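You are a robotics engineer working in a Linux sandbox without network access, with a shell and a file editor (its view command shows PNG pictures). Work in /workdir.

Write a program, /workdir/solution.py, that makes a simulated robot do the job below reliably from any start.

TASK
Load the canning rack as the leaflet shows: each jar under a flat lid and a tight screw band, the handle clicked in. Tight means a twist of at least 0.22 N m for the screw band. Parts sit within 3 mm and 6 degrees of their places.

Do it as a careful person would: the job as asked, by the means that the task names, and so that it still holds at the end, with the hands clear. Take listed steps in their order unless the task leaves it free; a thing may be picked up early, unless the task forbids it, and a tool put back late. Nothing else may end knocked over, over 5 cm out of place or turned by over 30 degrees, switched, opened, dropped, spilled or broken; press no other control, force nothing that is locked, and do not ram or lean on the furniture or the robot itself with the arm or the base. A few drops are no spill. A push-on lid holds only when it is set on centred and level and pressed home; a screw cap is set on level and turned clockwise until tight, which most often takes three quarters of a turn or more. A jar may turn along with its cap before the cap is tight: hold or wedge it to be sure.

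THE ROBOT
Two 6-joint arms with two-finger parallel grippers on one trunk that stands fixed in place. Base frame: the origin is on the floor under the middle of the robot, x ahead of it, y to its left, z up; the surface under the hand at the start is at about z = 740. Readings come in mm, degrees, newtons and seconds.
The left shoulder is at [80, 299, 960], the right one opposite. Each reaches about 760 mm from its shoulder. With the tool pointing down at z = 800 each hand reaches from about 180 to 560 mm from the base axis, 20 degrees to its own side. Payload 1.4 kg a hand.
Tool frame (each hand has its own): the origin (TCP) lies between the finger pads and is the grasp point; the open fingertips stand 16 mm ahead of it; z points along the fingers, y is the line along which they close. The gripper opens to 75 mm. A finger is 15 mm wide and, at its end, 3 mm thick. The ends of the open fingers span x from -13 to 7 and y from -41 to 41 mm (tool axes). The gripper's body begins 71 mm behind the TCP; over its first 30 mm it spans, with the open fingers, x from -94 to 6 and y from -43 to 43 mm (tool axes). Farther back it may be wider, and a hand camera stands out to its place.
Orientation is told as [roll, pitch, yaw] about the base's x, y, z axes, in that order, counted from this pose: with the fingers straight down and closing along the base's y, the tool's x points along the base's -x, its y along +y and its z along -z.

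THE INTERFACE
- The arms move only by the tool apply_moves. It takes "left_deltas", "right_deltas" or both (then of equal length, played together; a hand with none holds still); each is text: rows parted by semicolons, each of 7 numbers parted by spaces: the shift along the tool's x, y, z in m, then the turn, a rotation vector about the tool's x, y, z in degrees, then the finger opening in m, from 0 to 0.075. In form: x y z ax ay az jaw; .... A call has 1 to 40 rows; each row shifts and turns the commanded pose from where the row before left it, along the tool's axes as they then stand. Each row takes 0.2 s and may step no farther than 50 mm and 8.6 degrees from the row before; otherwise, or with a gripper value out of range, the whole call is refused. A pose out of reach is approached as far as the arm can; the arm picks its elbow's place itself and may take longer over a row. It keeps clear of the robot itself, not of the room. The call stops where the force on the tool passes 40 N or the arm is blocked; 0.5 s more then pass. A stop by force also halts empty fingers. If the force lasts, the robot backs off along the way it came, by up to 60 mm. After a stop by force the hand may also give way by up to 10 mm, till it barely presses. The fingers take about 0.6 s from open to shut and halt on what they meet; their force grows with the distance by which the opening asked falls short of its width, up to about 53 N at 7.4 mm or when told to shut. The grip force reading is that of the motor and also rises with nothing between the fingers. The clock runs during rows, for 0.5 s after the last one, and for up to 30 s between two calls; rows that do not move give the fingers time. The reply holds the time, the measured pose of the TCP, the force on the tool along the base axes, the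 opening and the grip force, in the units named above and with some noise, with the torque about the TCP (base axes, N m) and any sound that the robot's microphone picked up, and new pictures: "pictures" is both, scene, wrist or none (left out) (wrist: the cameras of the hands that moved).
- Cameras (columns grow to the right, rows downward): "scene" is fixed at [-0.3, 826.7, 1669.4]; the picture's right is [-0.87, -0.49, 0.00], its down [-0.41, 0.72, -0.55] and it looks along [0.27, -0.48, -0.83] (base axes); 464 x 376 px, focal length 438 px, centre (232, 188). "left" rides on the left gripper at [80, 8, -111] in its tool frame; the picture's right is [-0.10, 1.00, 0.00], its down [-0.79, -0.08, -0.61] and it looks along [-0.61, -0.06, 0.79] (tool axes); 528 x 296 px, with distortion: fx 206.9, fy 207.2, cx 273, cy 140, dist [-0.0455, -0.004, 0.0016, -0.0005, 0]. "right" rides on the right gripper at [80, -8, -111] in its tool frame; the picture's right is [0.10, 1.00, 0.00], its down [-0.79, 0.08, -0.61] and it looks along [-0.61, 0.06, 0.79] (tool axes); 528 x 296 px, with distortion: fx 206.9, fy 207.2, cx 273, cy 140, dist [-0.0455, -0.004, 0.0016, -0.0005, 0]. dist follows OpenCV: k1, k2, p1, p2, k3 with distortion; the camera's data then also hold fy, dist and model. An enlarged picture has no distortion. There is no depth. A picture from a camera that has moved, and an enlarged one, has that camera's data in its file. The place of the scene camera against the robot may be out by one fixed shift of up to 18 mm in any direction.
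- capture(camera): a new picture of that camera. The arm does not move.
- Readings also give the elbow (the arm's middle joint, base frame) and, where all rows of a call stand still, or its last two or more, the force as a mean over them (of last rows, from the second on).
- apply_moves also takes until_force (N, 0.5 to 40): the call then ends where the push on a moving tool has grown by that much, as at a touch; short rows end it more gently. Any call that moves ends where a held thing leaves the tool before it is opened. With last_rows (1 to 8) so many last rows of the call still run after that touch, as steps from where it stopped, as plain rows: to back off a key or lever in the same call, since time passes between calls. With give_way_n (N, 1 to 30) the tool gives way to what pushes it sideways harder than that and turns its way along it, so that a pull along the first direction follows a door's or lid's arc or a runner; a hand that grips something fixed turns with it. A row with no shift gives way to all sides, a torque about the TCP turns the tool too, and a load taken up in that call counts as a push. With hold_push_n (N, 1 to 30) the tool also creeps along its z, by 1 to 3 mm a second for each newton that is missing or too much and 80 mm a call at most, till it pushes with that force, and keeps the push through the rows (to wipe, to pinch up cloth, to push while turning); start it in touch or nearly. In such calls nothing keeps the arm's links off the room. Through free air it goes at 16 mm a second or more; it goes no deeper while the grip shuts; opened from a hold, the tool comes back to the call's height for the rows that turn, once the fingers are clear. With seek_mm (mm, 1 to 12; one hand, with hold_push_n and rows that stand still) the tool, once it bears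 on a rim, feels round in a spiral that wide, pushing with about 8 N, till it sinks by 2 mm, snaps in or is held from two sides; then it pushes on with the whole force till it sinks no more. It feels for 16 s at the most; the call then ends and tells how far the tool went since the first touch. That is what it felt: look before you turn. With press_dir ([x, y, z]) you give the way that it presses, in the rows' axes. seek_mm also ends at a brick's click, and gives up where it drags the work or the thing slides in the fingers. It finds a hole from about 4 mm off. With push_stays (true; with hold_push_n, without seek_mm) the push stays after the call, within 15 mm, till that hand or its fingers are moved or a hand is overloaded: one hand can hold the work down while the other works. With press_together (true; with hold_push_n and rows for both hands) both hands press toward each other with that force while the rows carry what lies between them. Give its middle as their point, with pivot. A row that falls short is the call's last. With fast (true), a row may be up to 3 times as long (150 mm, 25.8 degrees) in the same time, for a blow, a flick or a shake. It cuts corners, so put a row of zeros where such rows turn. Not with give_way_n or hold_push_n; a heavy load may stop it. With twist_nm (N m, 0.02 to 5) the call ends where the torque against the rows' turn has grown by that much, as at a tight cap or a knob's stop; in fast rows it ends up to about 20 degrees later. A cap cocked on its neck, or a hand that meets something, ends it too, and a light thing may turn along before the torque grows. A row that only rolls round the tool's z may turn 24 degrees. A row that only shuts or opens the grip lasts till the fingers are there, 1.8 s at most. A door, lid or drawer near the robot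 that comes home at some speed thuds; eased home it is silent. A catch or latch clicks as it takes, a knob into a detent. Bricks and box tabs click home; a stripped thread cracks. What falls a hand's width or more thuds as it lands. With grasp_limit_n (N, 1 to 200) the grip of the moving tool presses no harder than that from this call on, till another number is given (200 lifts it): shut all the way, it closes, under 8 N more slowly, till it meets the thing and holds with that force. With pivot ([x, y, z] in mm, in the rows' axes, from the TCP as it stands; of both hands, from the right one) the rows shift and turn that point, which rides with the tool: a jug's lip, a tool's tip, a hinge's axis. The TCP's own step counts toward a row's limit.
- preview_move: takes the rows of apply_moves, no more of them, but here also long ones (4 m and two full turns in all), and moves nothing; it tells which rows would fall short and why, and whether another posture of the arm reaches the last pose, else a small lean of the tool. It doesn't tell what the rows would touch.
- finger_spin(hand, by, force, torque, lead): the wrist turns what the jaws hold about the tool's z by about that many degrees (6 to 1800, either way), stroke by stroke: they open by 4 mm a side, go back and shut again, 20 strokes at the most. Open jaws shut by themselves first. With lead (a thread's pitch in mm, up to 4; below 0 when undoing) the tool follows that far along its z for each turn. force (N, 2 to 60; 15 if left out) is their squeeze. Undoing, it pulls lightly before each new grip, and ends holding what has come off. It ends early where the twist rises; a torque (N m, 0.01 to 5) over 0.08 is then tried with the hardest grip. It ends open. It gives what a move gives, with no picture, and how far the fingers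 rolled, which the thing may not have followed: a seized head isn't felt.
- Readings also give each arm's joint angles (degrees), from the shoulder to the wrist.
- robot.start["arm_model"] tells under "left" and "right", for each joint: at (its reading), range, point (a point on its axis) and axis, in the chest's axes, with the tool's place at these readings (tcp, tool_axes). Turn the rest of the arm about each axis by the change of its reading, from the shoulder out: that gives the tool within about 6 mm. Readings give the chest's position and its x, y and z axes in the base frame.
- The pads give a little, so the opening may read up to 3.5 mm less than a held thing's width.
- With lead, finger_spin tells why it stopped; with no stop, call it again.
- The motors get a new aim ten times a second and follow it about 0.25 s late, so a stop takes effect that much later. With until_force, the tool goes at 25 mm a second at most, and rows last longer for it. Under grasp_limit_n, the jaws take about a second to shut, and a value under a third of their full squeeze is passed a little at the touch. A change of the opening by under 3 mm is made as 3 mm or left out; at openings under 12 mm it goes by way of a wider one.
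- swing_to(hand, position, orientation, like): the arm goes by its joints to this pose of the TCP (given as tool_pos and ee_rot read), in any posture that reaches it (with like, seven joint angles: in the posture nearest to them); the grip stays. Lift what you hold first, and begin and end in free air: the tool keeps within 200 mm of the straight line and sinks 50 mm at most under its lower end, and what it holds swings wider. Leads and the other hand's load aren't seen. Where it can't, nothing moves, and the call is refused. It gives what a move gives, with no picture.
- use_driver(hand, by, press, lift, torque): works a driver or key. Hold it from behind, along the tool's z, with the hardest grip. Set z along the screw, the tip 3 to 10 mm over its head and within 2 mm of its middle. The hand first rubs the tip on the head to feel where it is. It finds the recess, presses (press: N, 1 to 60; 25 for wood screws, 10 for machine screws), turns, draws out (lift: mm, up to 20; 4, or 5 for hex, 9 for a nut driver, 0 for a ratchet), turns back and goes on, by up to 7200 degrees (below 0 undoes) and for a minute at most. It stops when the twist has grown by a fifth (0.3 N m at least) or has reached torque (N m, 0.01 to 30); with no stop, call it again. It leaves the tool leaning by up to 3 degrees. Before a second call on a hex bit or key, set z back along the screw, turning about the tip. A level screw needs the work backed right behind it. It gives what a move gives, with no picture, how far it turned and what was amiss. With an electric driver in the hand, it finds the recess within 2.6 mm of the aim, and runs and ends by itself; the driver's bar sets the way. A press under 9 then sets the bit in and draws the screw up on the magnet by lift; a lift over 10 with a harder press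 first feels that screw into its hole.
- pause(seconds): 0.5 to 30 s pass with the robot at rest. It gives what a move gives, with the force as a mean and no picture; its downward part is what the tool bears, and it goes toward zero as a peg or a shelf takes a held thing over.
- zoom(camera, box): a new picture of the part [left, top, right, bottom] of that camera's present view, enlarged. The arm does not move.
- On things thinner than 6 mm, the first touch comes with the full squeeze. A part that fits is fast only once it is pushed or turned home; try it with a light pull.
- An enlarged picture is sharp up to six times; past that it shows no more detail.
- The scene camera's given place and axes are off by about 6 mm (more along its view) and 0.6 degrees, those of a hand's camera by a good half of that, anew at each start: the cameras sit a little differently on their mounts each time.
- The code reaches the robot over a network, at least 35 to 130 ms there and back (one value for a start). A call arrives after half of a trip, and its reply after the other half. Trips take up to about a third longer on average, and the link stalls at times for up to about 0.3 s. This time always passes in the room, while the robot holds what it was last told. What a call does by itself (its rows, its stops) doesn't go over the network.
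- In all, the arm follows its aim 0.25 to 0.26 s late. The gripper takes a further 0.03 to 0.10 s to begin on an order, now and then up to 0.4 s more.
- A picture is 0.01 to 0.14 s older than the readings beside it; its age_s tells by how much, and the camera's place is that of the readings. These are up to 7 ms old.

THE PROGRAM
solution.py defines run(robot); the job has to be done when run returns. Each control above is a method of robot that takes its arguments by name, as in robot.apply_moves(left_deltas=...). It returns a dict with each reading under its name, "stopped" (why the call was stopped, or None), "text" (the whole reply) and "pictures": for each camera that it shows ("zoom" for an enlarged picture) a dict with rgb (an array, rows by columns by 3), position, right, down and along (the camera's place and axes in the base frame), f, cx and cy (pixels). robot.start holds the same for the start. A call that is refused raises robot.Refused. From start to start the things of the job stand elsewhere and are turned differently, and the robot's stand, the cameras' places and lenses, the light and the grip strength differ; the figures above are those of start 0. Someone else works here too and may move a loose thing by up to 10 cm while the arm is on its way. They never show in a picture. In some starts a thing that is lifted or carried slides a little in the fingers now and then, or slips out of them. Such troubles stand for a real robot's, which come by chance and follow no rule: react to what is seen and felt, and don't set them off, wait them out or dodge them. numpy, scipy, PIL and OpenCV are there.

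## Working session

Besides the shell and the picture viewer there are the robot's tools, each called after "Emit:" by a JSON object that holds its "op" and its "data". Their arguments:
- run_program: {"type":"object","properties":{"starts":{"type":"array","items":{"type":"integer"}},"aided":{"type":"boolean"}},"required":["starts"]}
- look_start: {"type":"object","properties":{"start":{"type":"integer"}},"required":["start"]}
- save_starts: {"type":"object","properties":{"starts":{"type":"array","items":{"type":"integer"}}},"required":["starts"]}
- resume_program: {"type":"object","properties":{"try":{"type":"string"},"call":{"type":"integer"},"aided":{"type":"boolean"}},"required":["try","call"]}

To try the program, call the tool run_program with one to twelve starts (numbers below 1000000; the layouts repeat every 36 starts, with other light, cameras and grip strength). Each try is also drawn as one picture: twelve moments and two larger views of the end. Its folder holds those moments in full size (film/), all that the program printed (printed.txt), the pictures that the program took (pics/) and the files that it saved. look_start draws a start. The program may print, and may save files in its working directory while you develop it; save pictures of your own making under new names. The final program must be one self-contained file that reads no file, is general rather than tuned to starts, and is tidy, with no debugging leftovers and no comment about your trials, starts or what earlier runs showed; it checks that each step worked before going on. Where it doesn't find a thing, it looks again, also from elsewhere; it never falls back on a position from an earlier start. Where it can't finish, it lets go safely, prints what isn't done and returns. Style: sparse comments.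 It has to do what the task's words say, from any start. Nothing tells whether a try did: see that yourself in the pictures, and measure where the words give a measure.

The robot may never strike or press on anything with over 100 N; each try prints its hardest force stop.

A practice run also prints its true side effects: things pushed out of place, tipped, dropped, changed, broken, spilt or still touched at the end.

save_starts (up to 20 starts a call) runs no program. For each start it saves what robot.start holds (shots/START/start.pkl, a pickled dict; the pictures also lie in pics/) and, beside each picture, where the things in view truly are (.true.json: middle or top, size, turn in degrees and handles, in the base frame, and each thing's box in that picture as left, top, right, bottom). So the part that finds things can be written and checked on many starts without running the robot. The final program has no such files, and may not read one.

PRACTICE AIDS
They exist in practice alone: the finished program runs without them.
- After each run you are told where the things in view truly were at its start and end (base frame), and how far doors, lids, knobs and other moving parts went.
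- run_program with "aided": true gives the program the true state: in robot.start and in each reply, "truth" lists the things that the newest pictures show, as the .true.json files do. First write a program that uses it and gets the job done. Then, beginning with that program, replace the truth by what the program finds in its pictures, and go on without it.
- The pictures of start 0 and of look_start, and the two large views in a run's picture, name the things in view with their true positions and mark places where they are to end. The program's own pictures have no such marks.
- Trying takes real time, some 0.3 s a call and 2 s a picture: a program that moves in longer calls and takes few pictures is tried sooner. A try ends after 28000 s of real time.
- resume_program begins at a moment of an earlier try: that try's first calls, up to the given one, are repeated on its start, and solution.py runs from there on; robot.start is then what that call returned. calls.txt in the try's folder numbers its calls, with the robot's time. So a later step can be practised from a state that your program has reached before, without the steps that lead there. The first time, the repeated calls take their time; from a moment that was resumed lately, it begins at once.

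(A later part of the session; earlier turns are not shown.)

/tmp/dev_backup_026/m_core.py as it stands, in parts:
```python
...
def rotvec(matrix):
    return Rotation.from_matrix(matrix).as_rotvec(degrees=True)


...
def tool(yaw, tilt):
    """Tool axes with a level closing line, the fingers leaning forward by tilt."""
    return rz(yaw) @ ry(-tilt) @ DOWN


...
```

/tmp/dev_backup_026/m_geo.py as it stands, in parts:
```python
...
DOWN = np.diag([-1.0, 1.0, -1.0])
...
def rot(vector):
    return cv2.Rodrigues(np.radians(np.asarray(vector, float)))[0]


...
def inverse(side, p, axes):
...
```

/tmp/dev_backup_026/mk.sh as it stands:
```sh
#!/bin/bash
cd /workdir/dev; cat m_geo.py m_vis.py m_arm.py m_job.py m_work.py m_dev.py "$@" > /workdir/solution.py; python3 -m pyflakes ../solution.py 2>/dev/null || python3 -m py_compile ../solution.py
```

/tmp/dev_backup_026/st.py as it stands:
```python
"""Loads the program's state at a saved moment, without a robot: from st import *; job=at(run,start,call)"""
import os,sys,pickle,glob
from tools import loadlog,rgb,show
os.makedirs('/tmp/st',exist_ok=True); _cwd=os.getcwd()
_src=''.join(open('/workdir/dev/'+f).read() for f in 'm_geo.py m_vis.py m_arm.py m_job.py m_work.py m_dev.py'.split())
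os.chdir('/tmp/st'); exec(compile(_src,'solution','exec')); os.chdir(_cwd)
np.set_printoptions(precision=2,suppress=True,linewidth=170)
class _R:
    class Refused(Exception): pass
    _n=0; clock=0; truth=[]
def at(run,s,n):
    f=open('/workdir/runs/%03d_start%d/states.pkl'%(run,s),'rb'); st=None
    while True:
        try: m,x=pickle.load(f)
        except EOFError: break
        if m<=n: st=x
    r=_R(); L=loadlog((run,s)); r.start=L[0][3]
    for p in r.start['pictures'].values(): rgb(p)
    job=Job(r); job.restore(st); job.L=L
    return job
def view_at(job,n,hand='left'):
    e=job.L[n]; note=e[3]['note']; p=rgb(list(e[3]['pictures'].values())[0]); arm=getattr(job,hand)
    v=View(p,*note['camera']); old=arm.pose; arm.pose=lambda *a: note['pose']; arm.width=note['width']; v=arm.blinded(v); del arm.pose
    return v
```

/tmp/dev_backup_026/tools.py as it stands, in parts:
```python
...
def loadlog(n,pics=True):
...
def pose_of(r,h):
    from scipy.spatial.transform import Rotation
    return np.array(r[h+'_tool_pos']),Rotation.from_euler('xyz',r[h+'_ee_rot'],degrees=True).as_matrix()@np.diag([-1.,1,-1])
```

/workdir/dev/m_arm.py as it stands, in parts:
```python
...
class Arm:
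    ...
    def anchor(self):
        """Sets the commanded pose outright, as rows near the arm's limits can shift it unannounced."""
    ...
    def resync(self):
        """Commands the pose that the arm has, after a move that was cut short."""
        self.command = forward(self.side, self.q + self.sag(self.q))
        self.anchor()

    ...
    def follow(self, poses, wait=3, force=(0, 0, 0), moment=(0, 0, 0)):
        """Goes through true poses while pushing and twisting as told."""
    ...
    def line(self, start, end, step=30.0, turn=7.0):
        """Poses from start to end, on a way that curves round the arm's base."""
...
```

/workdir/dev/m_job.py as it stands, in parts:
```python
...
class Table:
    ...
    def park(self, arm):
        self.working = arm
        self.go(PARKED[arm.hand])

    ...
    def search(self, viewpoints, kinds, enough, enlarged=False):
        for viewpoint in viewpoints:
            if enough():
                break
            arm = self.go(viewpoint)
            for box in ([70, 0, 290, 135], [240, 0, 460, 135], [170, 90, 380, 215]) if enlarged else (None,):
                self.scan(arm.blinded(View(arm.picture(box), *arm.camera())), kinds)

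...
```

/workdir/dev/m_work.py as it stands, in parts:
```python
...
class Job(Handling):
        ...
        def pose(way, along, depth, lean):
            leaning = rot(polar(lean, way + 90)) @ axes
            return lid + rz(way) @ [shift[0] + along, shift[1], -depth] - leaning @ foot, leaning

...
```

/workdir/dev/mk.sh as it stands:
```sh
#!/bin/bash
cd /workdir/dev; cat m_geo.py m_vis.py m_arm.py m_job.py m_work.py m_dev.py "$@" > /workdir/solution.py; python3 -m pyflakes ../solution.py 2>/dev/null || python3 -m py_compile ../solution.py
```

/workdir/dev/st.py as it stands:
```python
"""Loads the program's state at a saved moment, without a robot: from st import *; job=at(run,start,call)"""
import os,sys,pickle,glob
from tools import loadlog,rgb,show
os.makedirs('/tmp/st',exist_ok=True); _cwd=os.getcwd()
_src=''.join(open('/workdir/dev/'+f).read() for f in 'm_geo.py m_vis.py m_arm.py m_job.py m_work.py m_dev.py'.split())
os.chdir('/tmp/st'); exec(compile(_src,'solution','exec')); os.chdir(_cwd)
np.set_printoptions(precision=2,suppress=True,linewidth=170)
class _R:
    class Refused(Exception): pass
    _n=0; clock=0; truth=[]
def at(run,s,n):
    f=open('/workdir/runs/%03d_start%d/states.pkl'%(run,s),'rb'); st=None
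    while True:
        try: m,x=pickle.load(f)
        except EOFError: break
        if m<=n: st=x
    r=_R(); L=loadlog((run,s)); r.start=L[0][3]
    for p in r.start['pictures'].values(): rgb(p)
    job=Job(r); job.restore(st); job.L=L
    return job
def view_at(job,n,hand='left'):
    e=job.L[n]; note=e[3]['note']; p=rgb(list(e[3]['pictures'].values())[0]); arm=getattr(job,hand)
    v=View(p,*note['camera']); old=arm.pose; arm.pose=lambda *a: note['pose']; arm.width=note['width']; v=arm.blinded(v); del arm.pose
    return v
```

```bash
cd /workdir/dev; cat > d_prev.py <<'E'


def run(robot):
    out=open('prev.txt','w',buffering=1)
    job=Job(robot); arm=job.left; arm.resync(); job.right.resync(); job.park(job.right)
    arm.follow(arm.line(arm.pose(),(np.array([330.,60,960]),tool(-45,5))),2); arm.anchor()
    p0,a0=arm.command
    def ask(poses,jaw):
        p,a=p0,a0; rows=[]
        for g,b in poses:
            rows.append(' '.join('%.6f'%v for v in (*(a.T@(g-p)/1000),*rotvec(a.T@b),jaw))); p,a=g,b
        try: return robot.preview_move(left_deltas=';'.join(rows))['text']
        except robot.Refused as e: return 'REFUSED '+str(e)
    for y,z in ((30,765),(30,785),(-100,785),(30,810),(450,785),(560,785)):
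        for tilt in (-10,0,5,10,20,30):
            for yaw in (-90,-75,-60,-45,-30,-15,0,15,30) if y<300 else (-30,0,30,60,90):
                a=tool(yaw,tilt)
                t=ask([(np.array([330.,y,z]),a),(np.array([130.,y,z]),a)],0.063)
                out.write(f'{y} {z} {tilt} {yaw} | '+t.replace('\n',' | ')[:420]+'\n')
E
./mk.sh d_prev.py
```

```text
(no output)
```

Emit:
{"op": "run_program", "data": {"starts": [3], "aided": true}}

```text
start 3: the program crashed; ended at 2 s after 2 calls; force stops 0; side effects: none; picture: runs/029_start3/film.png
truly, at the start (base frame, mm): canning rack middle [413.0, 254.0, 759.0], turned 89.0 degrees; filled jelly jar middle [242.0, 687.0, 787.0], turned -59.0 degrees; flat jar lid middle [218.0, 30.0, 770.0], turned 180.0 degrees; filled jelly jar middle [230.0, 567.0, 787.0], turned -16.0 degrees; flat jar lid middle [218.0, -60.0, 770.0], turned 180.0 degrees; filled jelly jar middle [306.0, 448.0, 787.0], turned 4.0 degrees; flat jar lid middle [218.0, -150.0, 770.0], turned 180.0 degrees; filled jelly jar middle [458.0, 651.0, 787.0], turned 84.0 degrees; flat jar lid middle [302.0, 30.0, 770.0], turned 180.0 degrees; filled jelly jar middle [360.0, 552.0, 787.0], turned 17.0 degrees; flat jar lid middle [302.0, -60.0, 770.0], turned 180.0 degrees; filled jelly jar middle [392.0, 461.0, 787.0], turned 175.0 degrees; flat jar lid middle [302.0, -150.0, 770.0], turned 180.0 degrees; screw band middle [350.0, 27.0, 757.0], turned 80.0 degrees; screw band middle [386.0, -60.0, 757.0], turned 180.0 degrees; screw band middle [403.0, -137.0, 757.0], turned -2.0 degrees
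truly, at the end (base frame, mm): canning rack middle [413.0, 254.0, 759.0], turned 89.0 degrees; filled jelly jar middle [242.0, 687.0, 787.0], turned -59.0 degrees; flat jar lid middle [218.0, 30.0, 770.0], turned 180.0 degrees; filled jelly jar middle [230.0, 567.0, 787.0], turned -16.0 degrees; flat jar lid middle [218.0, -60.0, 770.0], turned 180.0 degrees; filled jelly jar middle [306.0, 448.0, 787.0], turned 4.0 degrees; flat jar lid middle [218.0, -150.0, 770.0], turned 180.0 degrees; filled jelly jar middle [458.0, 651.0, 787.0], turned 84.0 degrees; flat jar lid middle [302.0, 30.0, 770.0], turned 180.0 degrees; filled jelly jar middle [360.0, 552.0, 787.0], turned 17.0 degrees; flat jar lid middle [302.0, -60.0, 770.0], turned 180.0 degrees; filled jelly jar middle [392.0, 461.0, 787.0], turned 175.0 degrees; flat jar lid middle [302.0, -150.0, 770.0], turned 180.0 degrees; screw band middle [350.0, 27.0, 757.0], turned 80.0 degrees; screw band middle [386.0, -60.0, 757.0], turned 180.0 degrees; screw band middle [403.0, -137.0, 757.0], turned -2.0 degrees
Traceback (most recent call last):
  File "solution.py", line 2004, in run
    job=Job(robot); arm=job.left; arm.resync(); job.right.resync(); job.park(job.right)
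                                                                    ~~~~~~~~^^^^^^^^^^^
  File "solution.py", line 994, in park
    self.go(PARKED[arm.hand])
    ~~~~~~~^^^^^^^^^^^^^^^^^^
  File "solution.py", line 989, in go
    self.travel(arm, at_height(arm.base, z) + polar(distance, turn), tool(turn + yaw, tilt), wait)
    ~~~~~~~~~~~^^^^^^^^^^^^^^^^^^^^^^^^^^^^^^^^^^^^^^^^^^^^^^^^^^^^^^^^^^^^^^^^^^^^^^^^^^^^^^^^^^^
  File "solution.py", line 982, in travel
    self.log("travel", len(paths), gap, wanted)  #D
    ~~~~~~~~^^^^^^^^^^^^^^^^^^^^^^^^^^^^^^^^^^^
  File "solution.py", line 1967, in _log
    r = self.left.robot; LOG.write(f'{r._n} {r.clock:.0f}s ' + ' '.join(map(fmt, a)) + '\n')
                                            ^^^^^^^^^^^^^
TypeError: unsupported format string passed to function.__format__
```

```bash
cd /workdir/dev; sed -i 's/job=Job(robot);/job=begin(robot);/' d_prev.py; ./mk.sh d_prev.py
```

```text
(no output)
```

Emit:
{"op": "run_program", "data": {"starts": [3], "aided": true}}

```text
start 3: the program ran to its end; ended at 24 s after 282 calls; force stops 0; side effects: none; picture: runs/030_start3/film.png
truly, at the start (base frame, mm): canning rack middle [413.0, 254.0, 759.0], turned 89.0 degrees; filled jelly jar middle [242.0, 687.0, 787.0], turned -59.0 degrees; flat jar lid middle [218.0, 30.0, 770.0], turned 180.0 degrees; filled jelly jar middle [230.0, 567.0, 787.0], turned -16.0 degrees; flat jar lid middle [218.0, -60.0, 770.0], turned 180.0 degrees; filled jelly jar middle [306.0, 448.0, 787.0], turned 4.0 degrees; flat jar lid middle [218.0, -150.0, 770.0], turned 180.0 degrees; filled jelly jar middle [458.0, 651.0, 787.0], turned 84.0 degrees; flat jar lid middle [302.0, 30.0, 770.0], turned 180.0 degrees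; filled jelly jar middle [360.0, 552.0, 787.0], turned 17.0 degrees; flat jar lid middle [302.0, -60.0, 770.0], turned 180.0 degrees; filled jelly jar middle [392.0, 461.0, 787.0], turned 175.0 degrees; flat jar lid middle [302.0, -150.0, 770.0], turned 180.0 degrees; screw band middle [350.0, 27.0, 757.0], turned 80.0 degrees; screw band middle [386.0, -60.0, 757.0], turned 180.0 degrees; screw band middle [403.0, -137.0, 757.0], turned -2.0 degrees
truly, at the end (base frame, mm): canning rack middle [413.0, 254.0, 759.0], turned 89.0 degrees; filled jelly jar middle [242.0, 687.0, 787.0], turned -59.0 degrees; flat jar lid middle [218.0, 30.0, 770.0], turned 180.0 degrees; filled jelly jar middle [230.0, 567.0, 787.0], turned -16.0 degrees; flat jar lid middle [218.0, -60.0, 770.0], turned 180.0 degrees; filled jelly jar middle [306.0, 448.0, 787.0], turned 4.0 degrees; flat jar lid middle [218.0, -150.0, 770.0], turned 180.0 degrees; filled jelly jar middle [458.0, 651.0, 787.0], turned 84.0 degrees; flat jar lid middle [302.0, 30.0, 770.0], turned 180.0 degrees; filled jelly jar middle [360.0, 552.0, 787.0], turned 17.0 degrees; flat jar lid middle [302.0, -60.0, 770.0], turned 180.0 degrees; filled jelly jar middle [392.0, 461.0, 787.0], turned 175.0 degrees; flat jar lid middle [302.0, -150.0, 770.0], turned 180.0 degrees; screw band middle [350.0, 27.0, 757.0], turned 80.0 degrees; screw band middle [386.0, -60.0, 757.0], turned 180.0 degrees; screw band middle [403.0, -137.0, 757.0], turned -2.0 degrees
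```

```bash
cd /workdir/runs; cat > /tmp/an.py <<'E'
import re,sys
T={}
for l in open(f'030_start3/prev.txt'):
    k,t=l.split(' | ',1); y,z,tilt,yaw=map(int,k.split())
    m=re.search(r'row ([\d, ]+) \(row (\d): ([^;]*); short by ([\d.]+) mm and ([\d.]+)',t)
    if not m: c='ok' if 'fall short' not in t else '?'
    else:
        why='B' if 'body' in m[3] else 'O' if 'other' in m[3] else 'J' if 'joint' in m[3] or 'limit' in m[3] else 'R' if 'reach' in m[3] else m[3][:3]
        c=f"{why}{130+float(m[4]):.0f}" if m[2]=='2' else f'{why}1'
    T.setdefault((y,z),{}).setdefault(tilt,[]).append((yaw,c))
for k,v in T.items():
    print(k,' '.join(f'{y:>5}' for y,c in v[0]))
    for t,r in v.items(): print(f'   {t:4d}  ',' '.join(f'{c:>5}' for y,c in r))
E
python3 /tmp/an.py
```

```text
(30, 765)   -90   -75   -60   -45   -30   -15     0    15    30
    -10    B229  B223  B216  B206  B193  B180  B166  B179  B192
      0    B229  B225  B222  B212  B201  B187  B171  B186  B201
      5    B229  B227  B223  B217  B206  B192  B179  B191  B206
     10    B229  B229  B227  B242  B259  B271  B276  B273  B265
     20    B229  B231  B232  B260  B281  B295  B302  B302  B291
     30    B229  B235  B236  B268  B292  B308  B313  B313  B301
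(30, 785)   -90   -75   -60   -45   -30   -15     0    15    30
    -10    B229  B223  B216  B206  B193  B182  B169  B181  B192
      0    B229  B225  B222  B212  B201  B187  B171  B186  B201
      5    B229  B227  B223  B217  B206  B192  B177  B191  B206
     10    B229  B229  B227  B220  B211  B196  B183  B198  B210
     20    B229  B231  B231  B253  B274  B286  B291  B290  B277
     30    B229  B235  B236  B268  B292  B308  B313  B313  B301
(-100, 785)   -90   -75   -60   -45   -30   -15     0    15    30
    -10      J1    J1    J1    J1    J1    J1  B169  B181  B192
      0    B229  B227  B222  B214  B203  B188  B171  B186  B201
      5    B229  B228  B225  B217  B206  B193  B177  B191  B205
     10    B229  B229  B227  B220  B212  B198  B183  B198  B210
     20    B229  B232  B232  B254  B274  B286  B291  B290  B278
     30    B229  B235  B238  B268  B293  B308  B313  B313  B301
(30, 810)   -90   -75   -60   -45   -30   -15     0    15    30
    -10    B229  B220  B214  B205  B193  B183  B174  B183  B192
      0    B226  B223  B218  B210  B199  B187  B171  B185  B199
      5    B227  B224  B222  B214  B202  B191  B176  B190  B202
     10    B227  B227  B223  B216  B208  B193  B180  B194  B206
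     20    B228  B231  B229  B225  B215  B202  B191  B201  B215
     30    B229  B235  B233  B258  B280  B294  B299  B296  B282
(450, 785)   -30     0    30    60    90
    -10    B192  B170  B151  B135    ok
      0    B201  B171  B155  B138    ok
      5    B205  B176  B162  B154    ok
     10    B210  B181  B179  B171  B225
     20    B219  B198  B278  B241  B226
     30    B228  B210  B301  B259  B226
(560, 785)   -30     0    30    60    90
    -10      ok    ok    ok    ok    ok
      0      ok    ok    ok    ok    ok
      5      ok    ok    ok    ok    ok
     10      ok    ok    ok    ok    ok
     20      ok    ok    ok    ok    ok
     30      ok    ok    ok  B244  B185
```

```bash
cd /workdir/dev; cat > /tmp/fitb.py <<'E'
import re,sys,numpy as np
exec(open('/workdir/dev/m_geo.py').read())
FINGER = np.array([[6, 3, 15.5], [-6, 3, 15.5], [6, 5, 0], [-18, 4, 0], [6, 9, -16], [-33, 6, -18],
                   [6, 16, -36], [-50, 10, -38], [6, 22, -58], [-25, 22, -58], [-70, 14, -60]])
BODY = np.array([[x, y, -71] for x in (6, -27, -60, -94) for y in (-45, -15, 15, 45)]
                + [[x, y, -130] for x in (-9, -79) for y in (-35, 35)])
D=[]
for fn,op in (('028_start3',65),('028_start39',65),('030_start3',63)):
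    for l in open(f'/workdir/runs/{fn}/prev.txt'):
        k,t=l.split(' | ',1); y,z,tilt,yaw=map(int,k.split())
        m=re.search(r'row ([\d, ]+) \(row (\d): ([^;]*); short by ([\d.]+) mm and ([\d.]+)',t)
        if m and 'body' in m[3] and m[2]=='2': D.append((y,z,tilt,yaw,130+float(m[4]),op))
        elif 'fall short' not in t: D.append((y,z,tilt,yaw,130,op))
D=np.array(D); print(len(D))
xs=np.arange(130,340,1.0)
def model(par):
    X0,Y0,Z0,r1,r2,r3=par; out=[]
    for y,z,tilt,yaw,x,op in D:
        a=tool(yaw,tilt); f=FINGER+[0,op/2,0]; P=np.r_[f,f*[1,-1,1],BODY,[[80,8,-111]]]@a.T+[0,y,z]
        r=np.r_[np.full(22,r1),np.full(len(BODY),r2),r3]
        d2=np.maximum(np.abs(P[:,1])-Y0,0)**2+np.maximum(P[:,2]-Z0,0)**2
        need=np.where(d2<r*r,X0+np.sqrt(np.maximum(r*r-d2,0))-P[:,0],130)
        out.append(max(need.max(),130))
    return np.array(out)
from scipy.optimize import minimize
best=None
for x0 in ([160,450,850,10,15,25],[155,430,850,15,20,30],[150,440,840,20,25,40]):
    f=minimize(lambda p:np.mean(np.minimum(np.abs(model(p)-D[:,4]),15)),x0,method='Nelder-Mead',options=dict(maxfev=400,initial_simplex=np.r_[[x0],x0+np.diag([8,20,10,5,5,8])]))
    print(f.x.round(1),f.fun)
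    if best is None or f.fun<best.fun: best=f
e=model(best.x)-D[:,4]
for d,v in zip(D,e):
    if abs(v)>8 and d[3]>=-90: print(d,round(v))
print(np.percentile(e,[5,25,50,75,95]))
E
python3 /tmp/fitb.py
```

```text
385
[160.2 459.1 854.9  11.7   9.5  21. ] 4.061161012847342
[152.5 417.4 850.5  19.7  17.8  29.9] 3.7639400770865206
[149.5 447.7 847.6  23.1  23.2  32.9] 4.213247805383136
[ 30. 786. -10.   0. 169.  65.] 12
[180. 835. -25. -90. 228.  65.] -12
[ 30. 765. -10. -15. 180.  63.] 9
[ 30. 765. -10.   0. 166.  63.] 15
[ 30. 765. -10.  15. 179.  63.] 10
[ 30. 765.   0. -30. 201.  63.] 32
[ 30. 765.   0. -15. 187.  63.] 56
[ 30. 765.   0.   0. 171.  63.] 77
[ 30. 765.   0.  15. 186.  63.] 61
[ 30. 765.   0.  30. 201.  63.] 40
[ 30. 765.   5. -45. 217.  63.] 17
[ 30. 765.   5. -30. 206.  63.] 44
[ 30. 765.   5. -15. 192.  63.] 69
[ 30. 765.   5.   0. 179.  63.] 87
[ 30. 765.   5.  15. 191.  63.] 74
[ 30. 765.   5.  30. 206.  63.] 52
[ 30. 765.  20.  15. 302.  63.] -8
[ 30. 765.  30.  15. 313.  63.] -8
[ 30. 785. -10.   0. 169.  63.] 12
[ 30. 785. -10.  15. 181.  63.] 8
[ 30. 785.  30.  15. 313.  63.] -8
[-100.  785.  -10.    0.  169.   63.] 12
[-100.  785.  -10.   15.  181.   63.] 8
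[-100.  785.   30.   15.  313.   63.] -8
[ 30. 810.  30.  30. 282.  63.] 8
[450. 785. -10.   0. 170.  63.] 11
[450. 785. -10.  30. 151.  63.] 11
[450. 785. -10.  60. 135.  63.] 10
[450. 785.  10.  90. 225.  63.] -8
[560. 785.  30.  60. 244.  63.] -114
[-7.40269934 -3.10185819  0.          3.12120953  9.21165614]
```

```bash
cd /workdir/runs; for s in 2 7; do echo == $s; grep -E "TROUBLE|wedge|tight |strokes|!!" 027_start$s/notes.txt | cut -c1-170 | head -60; done; cat ../dev/t_far.py
```

```text
== 2
324 409s strokes 41 90.00
375 486s wedge plan 34 -1 25.00
385 497s wedge -14.00 13.08 0.08 (jar (655 224 788 118 14) band (516 -29 757 -95 0) rel 147.00 rack (579 256 759 96 0))
399 517s wedge plan 34 -1 25.00
409 527s wedge -14.00 12.96 0.12 (jar (655 224 788 7 13) band (516 -29 757 -95 0) rel -102.00 rack (579 256 759 96 0))
423 547s wedge plan 34 -1 25.00
431 555s wedge -14.00 12.96 0.10 (jar (655 224 788 -107 13) band (516 -29 757 -95 0) rel 12.00 rack (579 256 759 96 0))
445 576s wedge plan 34 -1 25.00
454 585s wedge -14.00 12.95 0.11 (jar (655 224 788 141 13) band (516 -29 757 -95 0) rel 124.00 rack (579 256 759 96 0))
476 619s wedge plan 38 -1 25.00
484 628s wedge -14.00 13.05 0.13 (jar (655 224 788 -59 14) band (516 -29 757 -95 0) rel -36.00 rack (579 256 759 96 0))
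498 648s wedge plan 38 -1 25.00
503 !! apply_moves stopped in row 3 (left hand): the arm was blocked; the commanded pose is now the measured one ['stopped in row 3 (left hand): the arm was blocked; the 
504 656s TROUBLE the left arm stopped: stopped in row 3 (left hand): the arm was blocked; the commanded pose is now the measured one
506 658s strokes 41 90.00
528 689s wedge plan 38 -1 30.00
534 696s wedge -14.00 13.58 0.11 (jar (654 224 789 -1 15) band (516 -29 757 -95 0) rel -94.00 rack (579 256 759 96 0))
536 697s wedge -18.00 15.87 0.12 (jar (654 225 789 -4 17) band (516 -29 757 -95 0) rel -91.00 rack (579 256 759 96 0))
551 717s wedge plan 34 -1 25.00
561 728s wedge -14.00 13.01 0.12 (jar (654 224 788 -117 13) band (516 -29 757 -95 0) rel 22.00 rack (579 256 759 96 0))
576 749s wedge plan 38 -1 25.00
581 !! apply_moves stopped in row 3 (left hand): the arm was blocked; the commanded pose is now the measured one ['stopped in row 3 (left hand): the arm was blocked; the 
582 757s TROUBLE the left arm stopped: stopped in row 3 (left hand): the arm was blocked; the commanded pose is now the measured one
584 760s strokes 41 90.00
606 791s wedge plan 38 -1 30.00
613 798s wedge -14.00 13.41 0.16 (jar (654 224 789 -54 15) band (516 -29 757 -95 0) rel -41.00 rack (579 256 759 96 0))
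615 800s wedge -18.00 15.41 0.10 (jar (655 225 789 -58 17) band (516 -29 757 -95 0) rel -37.00 rack (579 256 759 96 0))
631 822s wedge plan 38 -1 25.00
638 !! apply_moves stopped in row 3 (left hand): the arm was blocked; the commanded pose is now the measured one ['stopped in row 3 (left hand): the arm was blocked; the 
639 832s TROUBLE the left arm stopped: stopped in row 3 (left hand): the arm was blocked; the commanded pose is now the measured one
641 834s strokes 41 90.00
662 865s wedge plan 38 -1 30.00
670 874s wedge -14.00 13.50 0.09 (jar (654 224 789 -2 15) band (516 -29 757 -95 0) rel -93.00 rack (579 256 759 96 0))
672 875s wedge -18.00 15.37 0.11 (jar (654 225 789 -4 17) band (516 -29 757 -95 0) rel -91.00 rack (579 256 759 96 0))
688 897s wedge plan 38 -1 30.00
695 905s wedge -14.00 14.00 0.11 (jar (654 225 789 -121 16) band (516 -29 757 -95 0) rel 26.00 rack (579 256 759 96 0))
696 !! apply_moves stopped in row 3 (left hand): the arm was blocked; the commanded pose is now the measured one ['stopped in row 3 (left hand): the arm was blocked; the 
697 907s TROUBLE the left arm stopped: stopped in row 3 (left hand): the arm was blocked; the commanded pose is now the measured one
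699 910s strokes 41 90.00
720 940s wedge plan 38 -1 30.00
726 946s wedge -14.00 13.65 0.12 (jar (654 224 789 49 15) band (516 -29 757 -95 0) rel -144.00 rack (579 256 759 96 0))
728 947s wedge -18.00 15.74 0.19 (jar (655 225 789 45 17) band (516 -29 757 -95 0) rel -140.00 rack (579 256 759 96 0))
743 968s wedge plan 34 -1 25.00
752 977s wedge -14.00 13.00 0.06 (jar (655 224 788 -62 13) band (516 -29 757 -95 0) rel -33.00 rack (579 256 759 96 0))
775 1012s wedge plan 38 -1 25.00
781 !! apply_moves stopped in row 3 (left hand): the arm was blocked; the commanded pose is now the measured one ['stopped in row 3 (left hand): the arm was blocked; the 
782 1021s TROUBLE the left arm stopped: stopped in row 3 (left hand): the arm was blocked; the commanded pose is now the measured one
784 1023s strokes 41 90.00
797 1040s wedge plan 38 -1 30.00
802 1046s wedge -14.00 13.56 0.15 (jar (654 224 789 -3 15) band (516 -29 757 -95 0) rel -92.00 rack (579 256 759 96 0))
804 1047s wedge -18.00 15.82 0.11 (jar (654 225 789 -6 17) band (516 -29 757 -95 0) rel -89.00 rack (579 256 759 96 0))
819 1068s wedge plan 38 -1 25.00
826 1076s wedge -14.00 12.94 0.13 (jar (654 224 789 -127 15) band (516 -29 757 -95 0) rel 32.00 rack (579 256 759 96 0))
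842 1098s wedge plan 38 -1 25.00
848 !! apply_moves stopped in row 3 (left hand): the arm was blocked; the commanded pose is now the measured one ['stopped in row 3 (left hand): the arm was blocked; the 
849 1107s TROUBLE the left arm stopped: stopped in row 3 (left hand): the arm was blocked; the commanded pose is now the measured one
851 1109s strokes 41 90.00
874 1142s wedge plan 38 -1 30.00
880 1148s wedge -14.00 13.72 0.14 (jar (654 224 789 -68 15) band (516 -29 757 -95 0) rel -27.00 rack (579 256 759 96 0))
882 1150s wedge -18.00 15.74 0.20 (jar (655 225 789 -72 17) band (516 -29 757 -95 0) rel -23.00 rack (579 256 759 96 0))
== 7
332 416s strokes 44 130.00
372 482s wedge plan 30 -1 30.00
382 493s wedge -14.00 11.84 0.15 (jar (616 261 788 103 13) band (616 269 821 -59 13) rel -162.00 rack (531 248 759 7 0))
384 494s wedge -18.00 12.98 0.20 (jar (616 262 788 100 14) band (617 270 821 -62 14) rel -162.00 rack (531 248 759 7 0))
398 517s wedge plan 30 -1 30.00
407 527s wedge -14.00 11.81 0.15 (jar (616 262 788 -14 13) band (616 269 821 -177 13) rel -163.00 rack (531 248 759 7 0))
409 528s wedge -18.00 13.17 0.21 (jar (616 262 788 -17 14) band (617 270 821 180 14) rel -163.00 rack (531 248 759 7 0))
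423 551s wedge plan 30 -1 30.00
431 560s wedge -14.00 11.53 0.16 (jar (616 261 788 -167 13) band (617 269 821 30 13) rel -163.00 rack (531 248 759 7 0))
433 561s wedge -18.00 12.88 0.20 (jar (616 261 788 -170 14) band (617 269 821 26 14) rel -164.00 rack (531 248 759 7 0))
449 586s wedge plan 30 -1 30.00
456 594s wedge -14.00 11.96 0.13 (jar (616 261 788 55 13) band (616 269 821 -108 13) rel -163.00 rack (531 248 759 7 0))
458 595s wedge -18.00 13.15 0.16 (jar (616 262 788 52 14) band (617 270 821 -111 14) rel -163.00 rack (531 248 759 7 0))
474 620s wedge plan 30 -1 30.00
481 627s wedge -14.00 11.96 0.16 (jar (616 261 788 -79 13) band (616 269 821 117 13) rel -164.00 rack (531 248 759 7 0))
483 629s wedge -18.00 13.31 0.16 (jar (616 262 788 -83 14) band (617 270 821 114 14) rel -163.00 rack (531 248 759 7 0))
498 652s wedge plan 30 -1 30.00
505 660s wedge -14.00 11.66 0.15 (jar (616 262 788 143 13) band (616 269 821 -21 13) rel -164.00 rack (531 248 759 7 0))
507 662s wedge -18.00 13.09 0.26 (jar (616 262 788 140 14) band (617 270 821 -24 14) rel -164.00 rack (531 248 759 7 0))
523 686s wedge plan 30 -1 30.00
531 696s wedge -14.00 11.88 0.15 (jar (616 261 788 -8 12) band (616 269 821 -173 12) rel -165.00 rack (531 248 759 7 0))
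533 697s wedge -18.00 13.33 0.20 (jar (616 261 788 -12 13) band (617 269 821 -177 13) rel -165.00 rack (531 248 759 7 0))
546 717s TROUBLE the band does not go down its thread
548 720s strokes 44 130.00
562 742s wedge plan 30 -1 30.00
570 751s wedge -14.00 12.13 0.28 (jar (616 262 788 90 14) band (616 270 821 -73 14) rel -163.00 rack (531 248 759 7 0))
572 752s wedge -18.00 13.73 0.46 (jar (617 261 788 88 14) band (618 270 821 -76 14) rel -164.00 rack (531 248 759 7 0))
588 777s wedge plan 34 -1 40.00
596 786s wedge -14.00 11.78 0.16 (jar (616 261 788 -29 13) band (616 269 821 166 13) rel -165.00 rack (531 248 759 7 0))
598 787s wedge -18.00 12.82 0.21 (jar (617 261 788 -32 13) band (617 269 821 163 13) rel -165.00 rack (531 248 759 7 0))
600 788s wedge -22.00 13.46 0.33 (jar (616 262 788 -35 14) band (617 270 821 160 14) rel -165.00 rack (531 248 759 7 0))
602 790s wedge -26.00 14.40 0.37 (jar (616 262 789 -38 15) band (617 271 821 157 15) rel -165.00 rack (531 248 759 7 0))
604 791s wedge -30.00 15.31 0.42 (jar (616 262 789 -40 16) band (616 272 822 155 16) rel -165.00 rack (531 248 759 7 0))
620 816s wedge plan 30 -1 30.00
628 825s wedge -14.00 11.56 0.17 (jar (616 261 788 173 12) band (616 269 821 7 12) rel -166.00 rack (531 248 759 7 0))
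630 826s wedge -18.00 13.10 0.21 (jar (617 261 788 170 13) band (617 269 821 4 13) rel -166.00 rack (531 248 759 7 0))
644 848s wedge plan 34 -1 40.00
653 858s wedge -14.00 12.05 0.17 (jar (615 261 788 33 13) band (616 269 821 -133 13) rel -166.00 rack (531 248 759 7 0))
655 860s wedge -18.00 13.28 0.21 (jar (616 261 788 29 14) band (617 269 821 -136 14) rel -165.00 rack (531 248 759 7 0))
657 861s wedge -22.00 14.18 0.31 (jar (616 262 788 26 14) band (617 270 821 -139 14) rel -165.00 rack (531 248 759 7 0))
659 862s wedge -26.00 15.30 0.49 (jar (616 262 789 24 15) band (617 271 821 -141 15) rel -165.00 rack (531 248 759 7 0))
661 863s wedge -30.00 16.78 0.64 (jar (616 262 789 23 16) band (617 271 822 -144 16) rel -167.00 rack (531 248 759 7 0))
667 870s tight ([-0.8 -2.1 -2.0] 0.15) (jar (616 256 784 5 0) band (616 256 818 -161 0) rel -166.00 rack (531 248 759 7 0))
679 889s wedge plan 34 -1 40.00
687 898s wedge -14.00 11.93 0.14 (jar (617 261 788 -120 13) band (617 269 821 75 13) rel -165.00 rack (531 248 759 7 0))
689 899s wedge -18.00 13.22 0.19 (jar (617 261 788 -123 13) band (617 269 821 71 13) rel -166.00 rack (531 248 759 7 0))
691 901s wedge -22.00 13.84 0.36 (jar (617 261 788 -126 14) band (618 270 821 68 14) rel -166.00 rack (531 248 759 7 0))
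693 902s wedge -26.00 14.57 0.41 (jar (616 262 789 -129 15) band (618 270 821 65 15) rel -166.00 rack (531 248 759 7 0))
695 903s wedge -30.00 15.51 0.51 (jar (616 262 789 -132 16) band (617 271 821 62 16) rel -166.00 rack (531 248 759 7 0))
709 926s wedge plan 30 -1 30.00
719 937s wedge -14.00 11.81 0.16 (jar (616 261 788 102 13) band (616 269 821 -65 13) rel -167.00 rack (531 248 759 7 0))
721 939s wedge -18.00 12.98 0.20 (jar (616 261 788 98 14) band (617 270 821 -68 14) rel -166.00 rack (531 248 759 7 0))
737 964s wedge plan 34 -1 40.00
745 972s wedge -14.00 12.08 0.17 (jar (616 261 788 -11 13) band (616 269 821 -178 13) rel -167.00 rack (531 248 759 7 0))
747 974s wedge -18.00 13.19 0.17 (jar (616 261 788 -15 13) band (617 269 821 178 13) rel -167.00 rack (531 248 759 7 0))
749 975s wedge -22.00 14.05 0.36 (jar (616 262 788 -18 14) band (617 270 821 175 14) rel -167.00 rack (531 248 759 7 0))
751 976s wedge -26.00 14.95 0.65 (jar (616 262 789 -20 15) band (617 271 821 173 15) rel -167.00 rack (531 248 759 7 0))
757 982s tight ([-1.1 -2.0 -2.1] 0.11) (jar (616 256 784 -38 0) band (616 256 818 155 0) rel -167.00 rack (531 248 759 7 0))
772 1005s wedge plan 30 -1 30.00
780 1014s wedge -14.00 12.04 0.20 (jar (616 262 788 -158 13) band (616 269 821 35 13) rel -167.00 rack (531 248 759 7 0))
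from st import *
import sys
run,s,n,k=map(int,sys.argv[1:5])
job=at(run,s,n); arm=job.left; place=job.ring(k,BAND_TOP); print(place,arm.distance(place),arm.heading(place),job.stage)
obs=job.obstacles(place)
for roll in (0,16,-16):
  print('roll',roll)
  for tilt in TILTS[6:]:
    row=''
    for turn in range(95,-96,-5):
        pose=job.band_pose(place,arm.heading(place)+turn,tilt,roll,grip_point('band',tilt))
        q=arm.joints(*pose)-arm.model[:6]; g=job.gap(arm,[pose],obs,66,False)
        lim=np.nonzero((q<Q_LOW+3)|(q>Q_HIGH-3))[0]
        c='_' if q[2]<20 else str(lim[0]) if len(lim) else 'E' if q[2]<30 else 'G' if g<2 else 'e' if q[2]<42.5 else 'g' if g<6 else '.'
        row+=c
    print('%3d'%tilt,row)
```

```bash
cd /workdir/dev; grep -E "^[0-9]+ [0-9]+s ==" ../runs/027_start2/notes.txt | sed -n '12,15p'; grep -E "^[0-9]+ [0-9]+s ==" ../runs/027_start7/notes.txt | sed -n '12,15p'; cat st.py; grep -E "wedge|strokes" ../runs/027_start4/notes.txt | cut -c1-120 | head -40
```

```text
283 361s == 2 (3 3 1 3 3 3)
304 386s == 5 (3 3 3 3 3 3)
506 658s == 5 (3 3 3 3 3 4)
584 760s == 5 (3 3 3 3 3 4)
291 367s == 3 (3 3 3 1 3 3)
309 388s == 0 (3 3 3 3 3 3)
548 720s == 0 (4 3 3 3 3 3)
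845 1093s == 5 (5 3 3 3 3 3)
"""Loads the program's state at a saved moment, without a robot: from st import *; job=at(run,start,call)"""
import os,sys,pickle,glob
from tools import loadlog,rgb,show
os.makedirs('/tmp/st',exist_ok=True); _cwd=os.getcwd()
_src=''.join(open('/workdir/dev/'+f).read() for f in 'm_geo.py m_vis.py m_arm.py m_job.py m_work.py m_dev.py'.split())
os.chdir('/tmp/st'); exec(compile(_src,'solution','exec')); os.chdir(_cwd)
np.set_printoptions(precision=2,suppress=True,linewidth=170)
class _R:
    class Refused(Exception): pass
    _n=0; clock=0; truth=[]
def at(run,s,n):
    f=open('/workdir/runs/%03d_start%d/states.pkl'%(run,s),'rb'); st=None
    while True:
        try: m,x=pickle.load(f)
        except EOFError: break
        if m<=n: st=x
    r=_R(); L=loadlog((run,s)); r.start=L[0][3]
    for p in r.start['pictures'].values(): rgb(p)
    job=Job(r); job.restore(st); job.L=L
    return job
def view_at(job,n,hand='left'):
    e=job.L[n]; note=e[3]['note']; p=rgb(list(e[3]['pictures'].values())[0]); arm=getattr(job,hand)
    v=View(p,*note['camera']); old=arm.pose; arm.pose=lambda *a: note['pose']; arm.width=note['width']; v=arm.blinded(v); del arm.pose
    return v
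399 507s strokes 5 190.00
425 560s wedge plan 30 1 65.00
432 568s wedge -14.00 12.33 0.20 (jar (496 162 788 71 13) band (490 -2 757 -53 0) rel -124.00 rack (415 195 759 -81 0))
434 569s wedge -18.00 13.79 0.18 (jar (495 162 788 67 14) band (490 -2 757 -53 0) rel -120.00 rack (415 195 759 -81 0))
436 570s wedge -22.00 14.50 0.21 (jar (496 162 788 64 14) band (490 -2 757 -53 0) rel -117.00 rack (415 195 759 -81 0))
438 572s wedge -26.00 15.07 0.25 (jar (496 162 788 61 15) band (490 -2 757 -53 0) rel -114.00 rack (415 195 759 -81 0))
440 573s wedge -30.00 15.92 0.26 (jar (496 161 789 58 16) band (490 -2 757 -53 0) rel -111.00 rack (415 195 759 -81 0))
442 574s wedge -34.00 17.18 0.37 (jar (496 161 789 57 16) band (490 -2 757 -53 0) rel -110.00 rack (415 195 759 -81 0))
444 575s wedge -38.00 17.78 0.52 (jar (496 161 789 56 17) band (490 -2 757 -53 0) rel -109.00 rack (415 195 759 -81 0))
446 576s wedge -42.00 18.35 0.71 (jar (496 161 789 55 17) band (490 -2 757 -53 0) rel -108.00 rack (415 195 759 -81 0))
473 609s strokes 5 190.00
502 667s wedge plan 5 -1 80.00
510 676s wedge -14.00 12.20 0.17 (jar (480 253 788 129 14) band (476 260 821 176 14) rel 47.00 rack (415 195 759 -81 0))
512 677s wedge -18.00 13.65 0.24 (jar (479 253 788 127 14) band (475 260 821 174 14) rel 47.00 rack (415 195 759 -81 0))
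514 678s wedge -22.00 14.64 0.31 (jar (479 253 789 126 15) band (474 261 821 171 15) rel 45.00 rack (415 195 759 -81 0))
516 679s wedge -26.00 15.94 0.42 (jar (479 253 789 124 16) band (473 261 822 170 16) rel 46.00 rack (415 195 759 -81 0))
518 681s wedge -30.00 17.22 0.59 (jar (479 253 789 123 17) band (473 261 822 169 17) rel 46.00 rack (415 195 759 -81 0))
544 710s strokes 5 190.00
572 767s wedge plan 5 1 80.00
580 776s wedge -14.00 12.06 0.10 (jar (428 108 788 170 14) band (427 100 821 -116 14) rel 74.00 rack (415 196 759 -81 0)
582 777s wedge -18.00 13.87 0.06 (jar (427 108 789 166 15) band (426 99 821 -121 15) rel 73.00 rack (415 196 759 -81 0))
584 778s wedge -22.00 14.95 0.13 (jar (427 108 789 163 17) band (425 98 822 -124 17) rel 73.00 rack (415 196 759 -81 0))
586 780s wedge -26.00 16.33 0.23 (jar (427 107 789 160 18) band (425 97 821 -128 18) rel 72.00 rack (415 196 759 -81 0))
588 781s wedge -30.00 17.83 0.40 (jar (427 107 789 160 18) band (425 97 821 -129 18) rel 71.00 rack (415 196 759 -81 0))
590 782s wedge -34.00 18.47 0.59 (jar (427 107 789 160 18) band (425 97 821 -131 18) rel 69.00 rack (415 196 759 -81 0))
620 816s strokes 5 190.00
649 873s wedge plan 5 -1 80.00
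657 882s wedge -14.00 12.57 0.06 (jar (398 281 788 -25 14) band (394 288 821 102 14) rel 127.00 rack (415 195 759 -81 0)
659 884s wedge -18.00 13.79 0.10 (jar (398 282 788 -29 15) band (394 289 821 98 15) rel 127.00 rack (415 195 759 -81 0))
661 885s wedge -22.00 14.94 0.11 (jar (399 282 789 -33 16) band (395 291 821 94 16) rel 127.00 rack (415 195 759 -81 0))
663 886s wedge -26.00 16.24 0.13 (jar (399 283 789 -36 17) band (395 293 821 90 18) rel 126.00 rack (415 195 759 -81 0))
665 888s wedge -30.00 17.51 0.37 (jar (399 283 789 -37 18) band (396 293 821 87 18) rel 124.00 rack (415 195 759 -81 0))
667 889s wedge -34.00 18.24 0.56 (jar (399 283 789 -38 18) band (396 293 821 85 18) rel 123.00 rack (415 195 759 -81 0))
720 958s strokes 5 190.00
749 1015s wedge plan 5 1 80.00
756 1024s wedge -14.00 12.25 0.08 (jar (349 139 788 -115 13) band (429 113 818 -149 0) rel -34.00 rack (415 196 759 -81 
758 1025s wedge -18.00 13.48 0.12 (jar (349 138 788 -119 14) band (429 113 818 -149 0) rel -30.00 rack (415 196 759 -81 
760 1026s wedge -22.00 14.29 0.09 (jar (348 138 789 -123 15) band (429 113 818 -149 0) rel -26.00 rack (415 196 759 -81 
762 1028s wedge -26.00 15.41 0.05 (jar (348 138 789 -127 17) band (429 113 818 -149 0) rel -22.00 rack (415 196 759 -81 
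764 1029s wedge -30.00 16.78 0.18 (jar (347 138 789 -128 17) band (429 113 818 -149 0) rel -21.00 rack (415 196 759 -81 
```

```bash
cd /workdir/dev; sed -i 's/g=job.gap(arm,\[pose\],obs,66,False)/g=job.gap(arm,[pose],obs,55 if roll else 66,False)/' t_far.py; python3 t_far.py 27 2 304 5; python3 t_far.py 27 7 309 0
```

```text
[657.34 219.64 827.07] 602.7231503271287 -7.661950405125081 [3, 3, 3, 3, 3, 3]
roll 0
 20 _______________________________________
 25 _______________________________________
 30 _____________EeeeeeeeeeeeE_____________
 34 ___________ee.............ee___________
 38 _________Ee.................eE_________
 41 ________Ee...................eE________
 44 ________e..ggggggggggggggggggge________
 46 ________e..GGGGGGGGGGGGGGGGGGGG________
roll 16
 20 _________________________Eeee.......eee
 25 _____________________Eee............eeE
 30 __________________Ee................eE_
 34 ________________Ee..................eE_
 38 _______________e....................e__
 41 ______________e.....................e__
 44 _____________e..ggggg..ggg..ggggg...e__
 46 ____________e...GGGGGggGGGggGGGGG...E__
roll -16
 20 eee........eeE_________________________
 25 Eee............eeE_____________________
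 30 _Ee................eE__________________
 34 _Ee..................eE________________
 38 __e....................e_______________
 41 __e.....................e______________
 44 __E.......GGGGGggGGGggGGGG_____________
 46 __E.......GGGGGGGGGGGGGGGGG____________
[616.47 255.86 826.13] 558.2154985914513 -4.535255001675505 [3, 3, 3, 3, 3, 3]
roll 0
 20 _______________EEEEEEEEEE______________
 25 _________Eeee.............eeeE_________
 30 _______Ee.....................eE_______
 34 ______Ee.......................eE______
 38 ______e.........................e______
 41 ______e.........................eE_____
 44 _____E...........................E_____
 46 _____eggggGGGGggGGGGggGGGGg......e_____
roll 16
 20 ____________________ee.................
 25 _________________ee....................
 30 _______________e.......................
 34 _____________e.........................
 38 ____________e..........................
 41 ___________e..........................e
 44 __________E....ggggggg................e
 46 __________eggggggggggggggggg..........E
roll -16
 20 .................ee____________________
 25 ....................ee_________________
 30 .......................eE______________
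 34 .........................e_____________
 38 ..........................e____________
 41 e..........................e___________
 44 5....ggggg.ggggggggggg......E__________
 46 5....GGGGGggGGGGgGGGGGgg....e__________
```

```bash
cd /workdir/dev; cat sq.py; python3 sq.py 27 2 486 504 | cut -c1-200
```

```text
from tools import *
exec(open('m_geo.py').read())
def sequence(run,s,a0,b0,hand='left'):
    L=loadlog((run,s),False); side=SIDE[hand]
    p,a=pose_of(L[0][3],hand)
    for n,name,kw,r in L[1:]:
        if name=='swing_to' and kw['hand']==hand: p=np.array(kw['position']); a=Rotation.from_euler('xyz',kw['orientation'],degrees=True).as_matrix()@DOWN
        if name=='apply_moves' and hand+'_deltas' in kw:
            for row in kw[hand+'_deltas'].split(';'):
                v=np.array(row.split(),float); p=p+a@v[:3]*1000; a=a@rot(v[3:6])
            P,A=pose_of(r,hand); q=inverse(side,P,A); qc=inverse(side,p,a)
            if a0<=n<=b0: print(n,len(kw[hand+'_deltas'].split(';')),P,'q',q,'lead',qc-q,np.array(r.get(hand+'_mean force',r[hand+'_force'])).round(0))
        elif a0<=n<=b0: print(n,name,[(t['name'][-4:],t['centre'],t['tilt']) for t in r.get('truth',[]) if t['centre'][2]>780 and flat(np.array(t['centre'])-P)<60])
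if __name__=='__main__': sequence(*map(int,sys.argv[1:5]),*sys.argv[5:])
486 3 [650.8 218.1 838.4] q [ 9.77 53.99 64.59 21.97 99.52 10.66] lead [-0.2  -1.78  0.81 -1.11 -0.57 -0.78] [ 4. -0.  0.]
487 1 [652.1 217.4 838.8] q [ 9.78 54.04 64.55 21.6  99.34 10.32] lead [-0.22 -1.84  0.85 -0.75 -0.38 -0.43] [ 3. -1. -0.]
488 5 [652.2 206.1 838.4] q [ 14.88  61.88  49.13  37.37 121.32  41.87] lead [ 0.18  1.65 -1.62  2.12  1.3   1.76] [-3.  2. -1.]
489 swing_to [(' jar', [656.0, 220.0, 784.0], 0), (' lid', [656.0, 220.0, 821.0], 0)]
490 zoom [(' jar', [656.0, 220.0, 784.0], 0), (' lid', [656.0, 220.0, 821.0], 0)]
491 3 [650.2 210.6 836.2] q [ 14.84  62.12  49.15  37.98 122.75  43.02] lead [ 0.07 -0.02  0.05 -0.   -0.19  0.05] [-1. -0.  0.]
492 1 [650.3 210.4 836.5] q [ 14.87  62.23  48.86  38.24 122.81  43.15] lead [ 0.04 -0.13  0.34 -0.26 -0.25 -0.08] [0. 0. 0.]
493 16 [652.  228.4 828.8] q [  1.85  62.09  49.91  37.52  61.76 -42.53] lead [-0.2   6.2   0.97  8.26  1.66 -1.3 ] [ 0.  0. 12.]
494 2 [654.6 228.2 833.2] q [  1.74  61.99  49.41  37.5   61.23 -43.03] lead [-0.09  1.25  1.28 -0.15  0.95  0.08] [1. 0. 6.]
495 1 [654.6 227.7 834.4] q [  1.78  61.79  49.59  37.4   61.21 -43.01] lead [-0.13  1.45  1.11 -0.05  0.98  0.06] [-1.  0. -0.]
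496 12 [651.6 207.6 838.6] q [ 14.75  61.7   49.38  37.45 121.31  42.14] lead [ 0.3   2.02 -2.24  2.2   1.29  1.46] [-5.  2.  0.]
497 swing_to [(' jar', [656.0, 220.0, 784.0], 0), (' lid', [656.0, 220.0, 821.0], 0)]
498 zoom [(' jar', [656.0, 220.0, 784.0], 0), (' lid', [656.0, 220.0, 821.0], 0)]
499 3 [649.7 210.7 836.2] q [ 14.71  62.02  49.21  38.15 122.26  43.  ] lead [ 0.06  0.2  -0.41  0.33 -0.1   0.1 ] [-1. -0.  1.]
500 1 [649.8 210.6 836.4] q [ 14.72  62.06  49.09  38.24 122.27  43.01] lead [ 0.06  0.16 -0.29  0.24 -0.1   0.09] [-0.  0.  0.]
501 zoom [(' jar', [656.0, 220.0, 784.0], 0), (' lid', [656.0, 220.0, 821.0], 0)]
502 8 [642.4 229.7 835.4] q [  7.69  49.54  74.73  14.9  100.59  31.  ] lead [-0.39  2.85  3.3   9.48 -1.82 -1.78] [ 4. -1.  9.]
503 3 [645.5 231.4 839.3] q [ 6.38 49.19 74.99 13.7  96.06 28.22] lead [-0.26  4.08  3.15 10.05 -1.52 -1.81] [-1.  0.  1.]
504 swing_to [(' jar', [655.0, 225.0, 789.0], 15), (' lid', [653.0, 233.0, 824.0], 15)]
```

```bash
cd /workdir/dev; cat > /tmp/blk.py <<'E'
import sys; sys.path.insert(0,'/workdir/dev')
from tools import *
exec(open('/workdir/dev/m_geo.py').read())
rows=[]
for s in (2,7,4,18,17,9):
    L=loadlog((27,s),False); hand='left'; side=1
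    p,a=pose_of(L[0][3],hand)
    for n,name,kw,r in L[1:]:
        if name=='swing_to' and kw['hand']==hand: p=np.array(kw['position']); a=Rotation.from_euler('xyz',kw['orientation'],degrees=True).as_matrix()@DOWN
        if name=='apply_moves' and hand+'_deltas' in kw and 'left_tool_pos' in r:
            for row in kw[hand+'_deltas'].split(';'):
                v=np.array(row.split(),float); p=p+a@v[:3]*1000; a=a@rot(v[3:6])
            P,A=pose_of(r,hand); lead=inverse(side,p,a)-inverse(side,P,A)
            rows.append((np.linalg.norm(p-P),np.linalg.norm(rotvec(a@A.T)),np.abs(lead).max(),s,n,len(kw[hand+'_deltas'].split(';')),bool(r.get('stopped'))))
rows.sort(reverse=True)
for r in rows[:40]: print(' '.join(f'{v:.1f}' if isinstance(v,float) else str(v) for v in r))
print('by angle'); rows.sort(key=lambda r:-r[1])
for r in rows[:12]: print(' '.join(f'{v:.1f}' if isinstance(v,float) else str(v) for v in r))
E
python3 /tmp/blk.py
```

```text
105.3 19.1 8.7 7 1290 4 False
101.1 17.6 10.0 2 503 3 True
100.8 17.9 10.6 2 581 3 True
100.7 17.5 10.0 2 1005 3 True
100.5 17.6 10.2 2 848 3 True
100.0 17.3 9.7 2 905 3 True
99.2 17.3 10.0 2 781 3 True
98.1 16.3 8.6 2 384 3 False
97.4 16.7 9.2 2 638 3 True
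97.4 16.0 8.0 2 983 3 False
97.2 16.2 8.6 2 958 3 False
97.1 16.2 8.8 2 560 3 False
97.1 16.0 8.2 2 453 3 False
96.9 16.2 8.7 2 751 3 False
96.3 16.0 8.4 2 408 3 False
96.1 15.0 7.3 2 922 15 False
96.0 15.4 8.3 2 657 15 False
95.9 16.3 8.9 2 1072 3 True
95.8 16.0 8.7 2 430 3 False
95.7 15.3 8.4 2 523 15 False
95.6 16.5 9.6 2 696 3 True
95.4 15.1 8.0 2 915 15 False
95.4 15.7 8.7 2 770 15 False
95.1 14.8 7.7 2 1015 15 False
95.0 15.0 7.7 2 1037 15 False
95.0 14.9 7.9 2 706 15 False
94.9 14.9 7.3 2 683 16 False
94.8 15.0 7.5 2 762 16 False
94.8 14.7 7.2 2 738 16 False
94.8 15.9 8.7 2 934 3 False
94.7 15.0 7.5 2 944 16 False
94.7 15.0 7.8 2 1062 15 False
94.7 16.5 9.5 2 825 3 False
94.6 14.9 7.9 2 546 15 False
94.6 15.2 8.2 2 715 15 False
94.6 14.9 7.3 2 860 16 False
94.6 15.1 7.7 2 893 16 False
94.6 15.2 7.9 2 601 15 False
94.5 14.9 7.5 2 626 15 False
94.5 15.1 8.0 2 792 16 False
by angle
105.3 19.1 8.7 7 1290 4 False
100.8 17.9 10.6 2 581 3 True
100.5 17.6 10.2 2 848 3 True
101.1 17.6 10.0 2 503 3 True
100.7 17.5 10.0 2 1005 3 True
99.2 17.3 10.0 2 781 3 True
100.0 17.3 9.7 2 905 3 True
97.4 16.7 9.2 2 638 3 True
91.3 16.6 10.8 18 486 3 False
94.7 16.5 9.5 2 825 3 False
95.6 16.5 9.6 2 696 3 True
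95.9 16.3 8.9 2 1072 3 True
```

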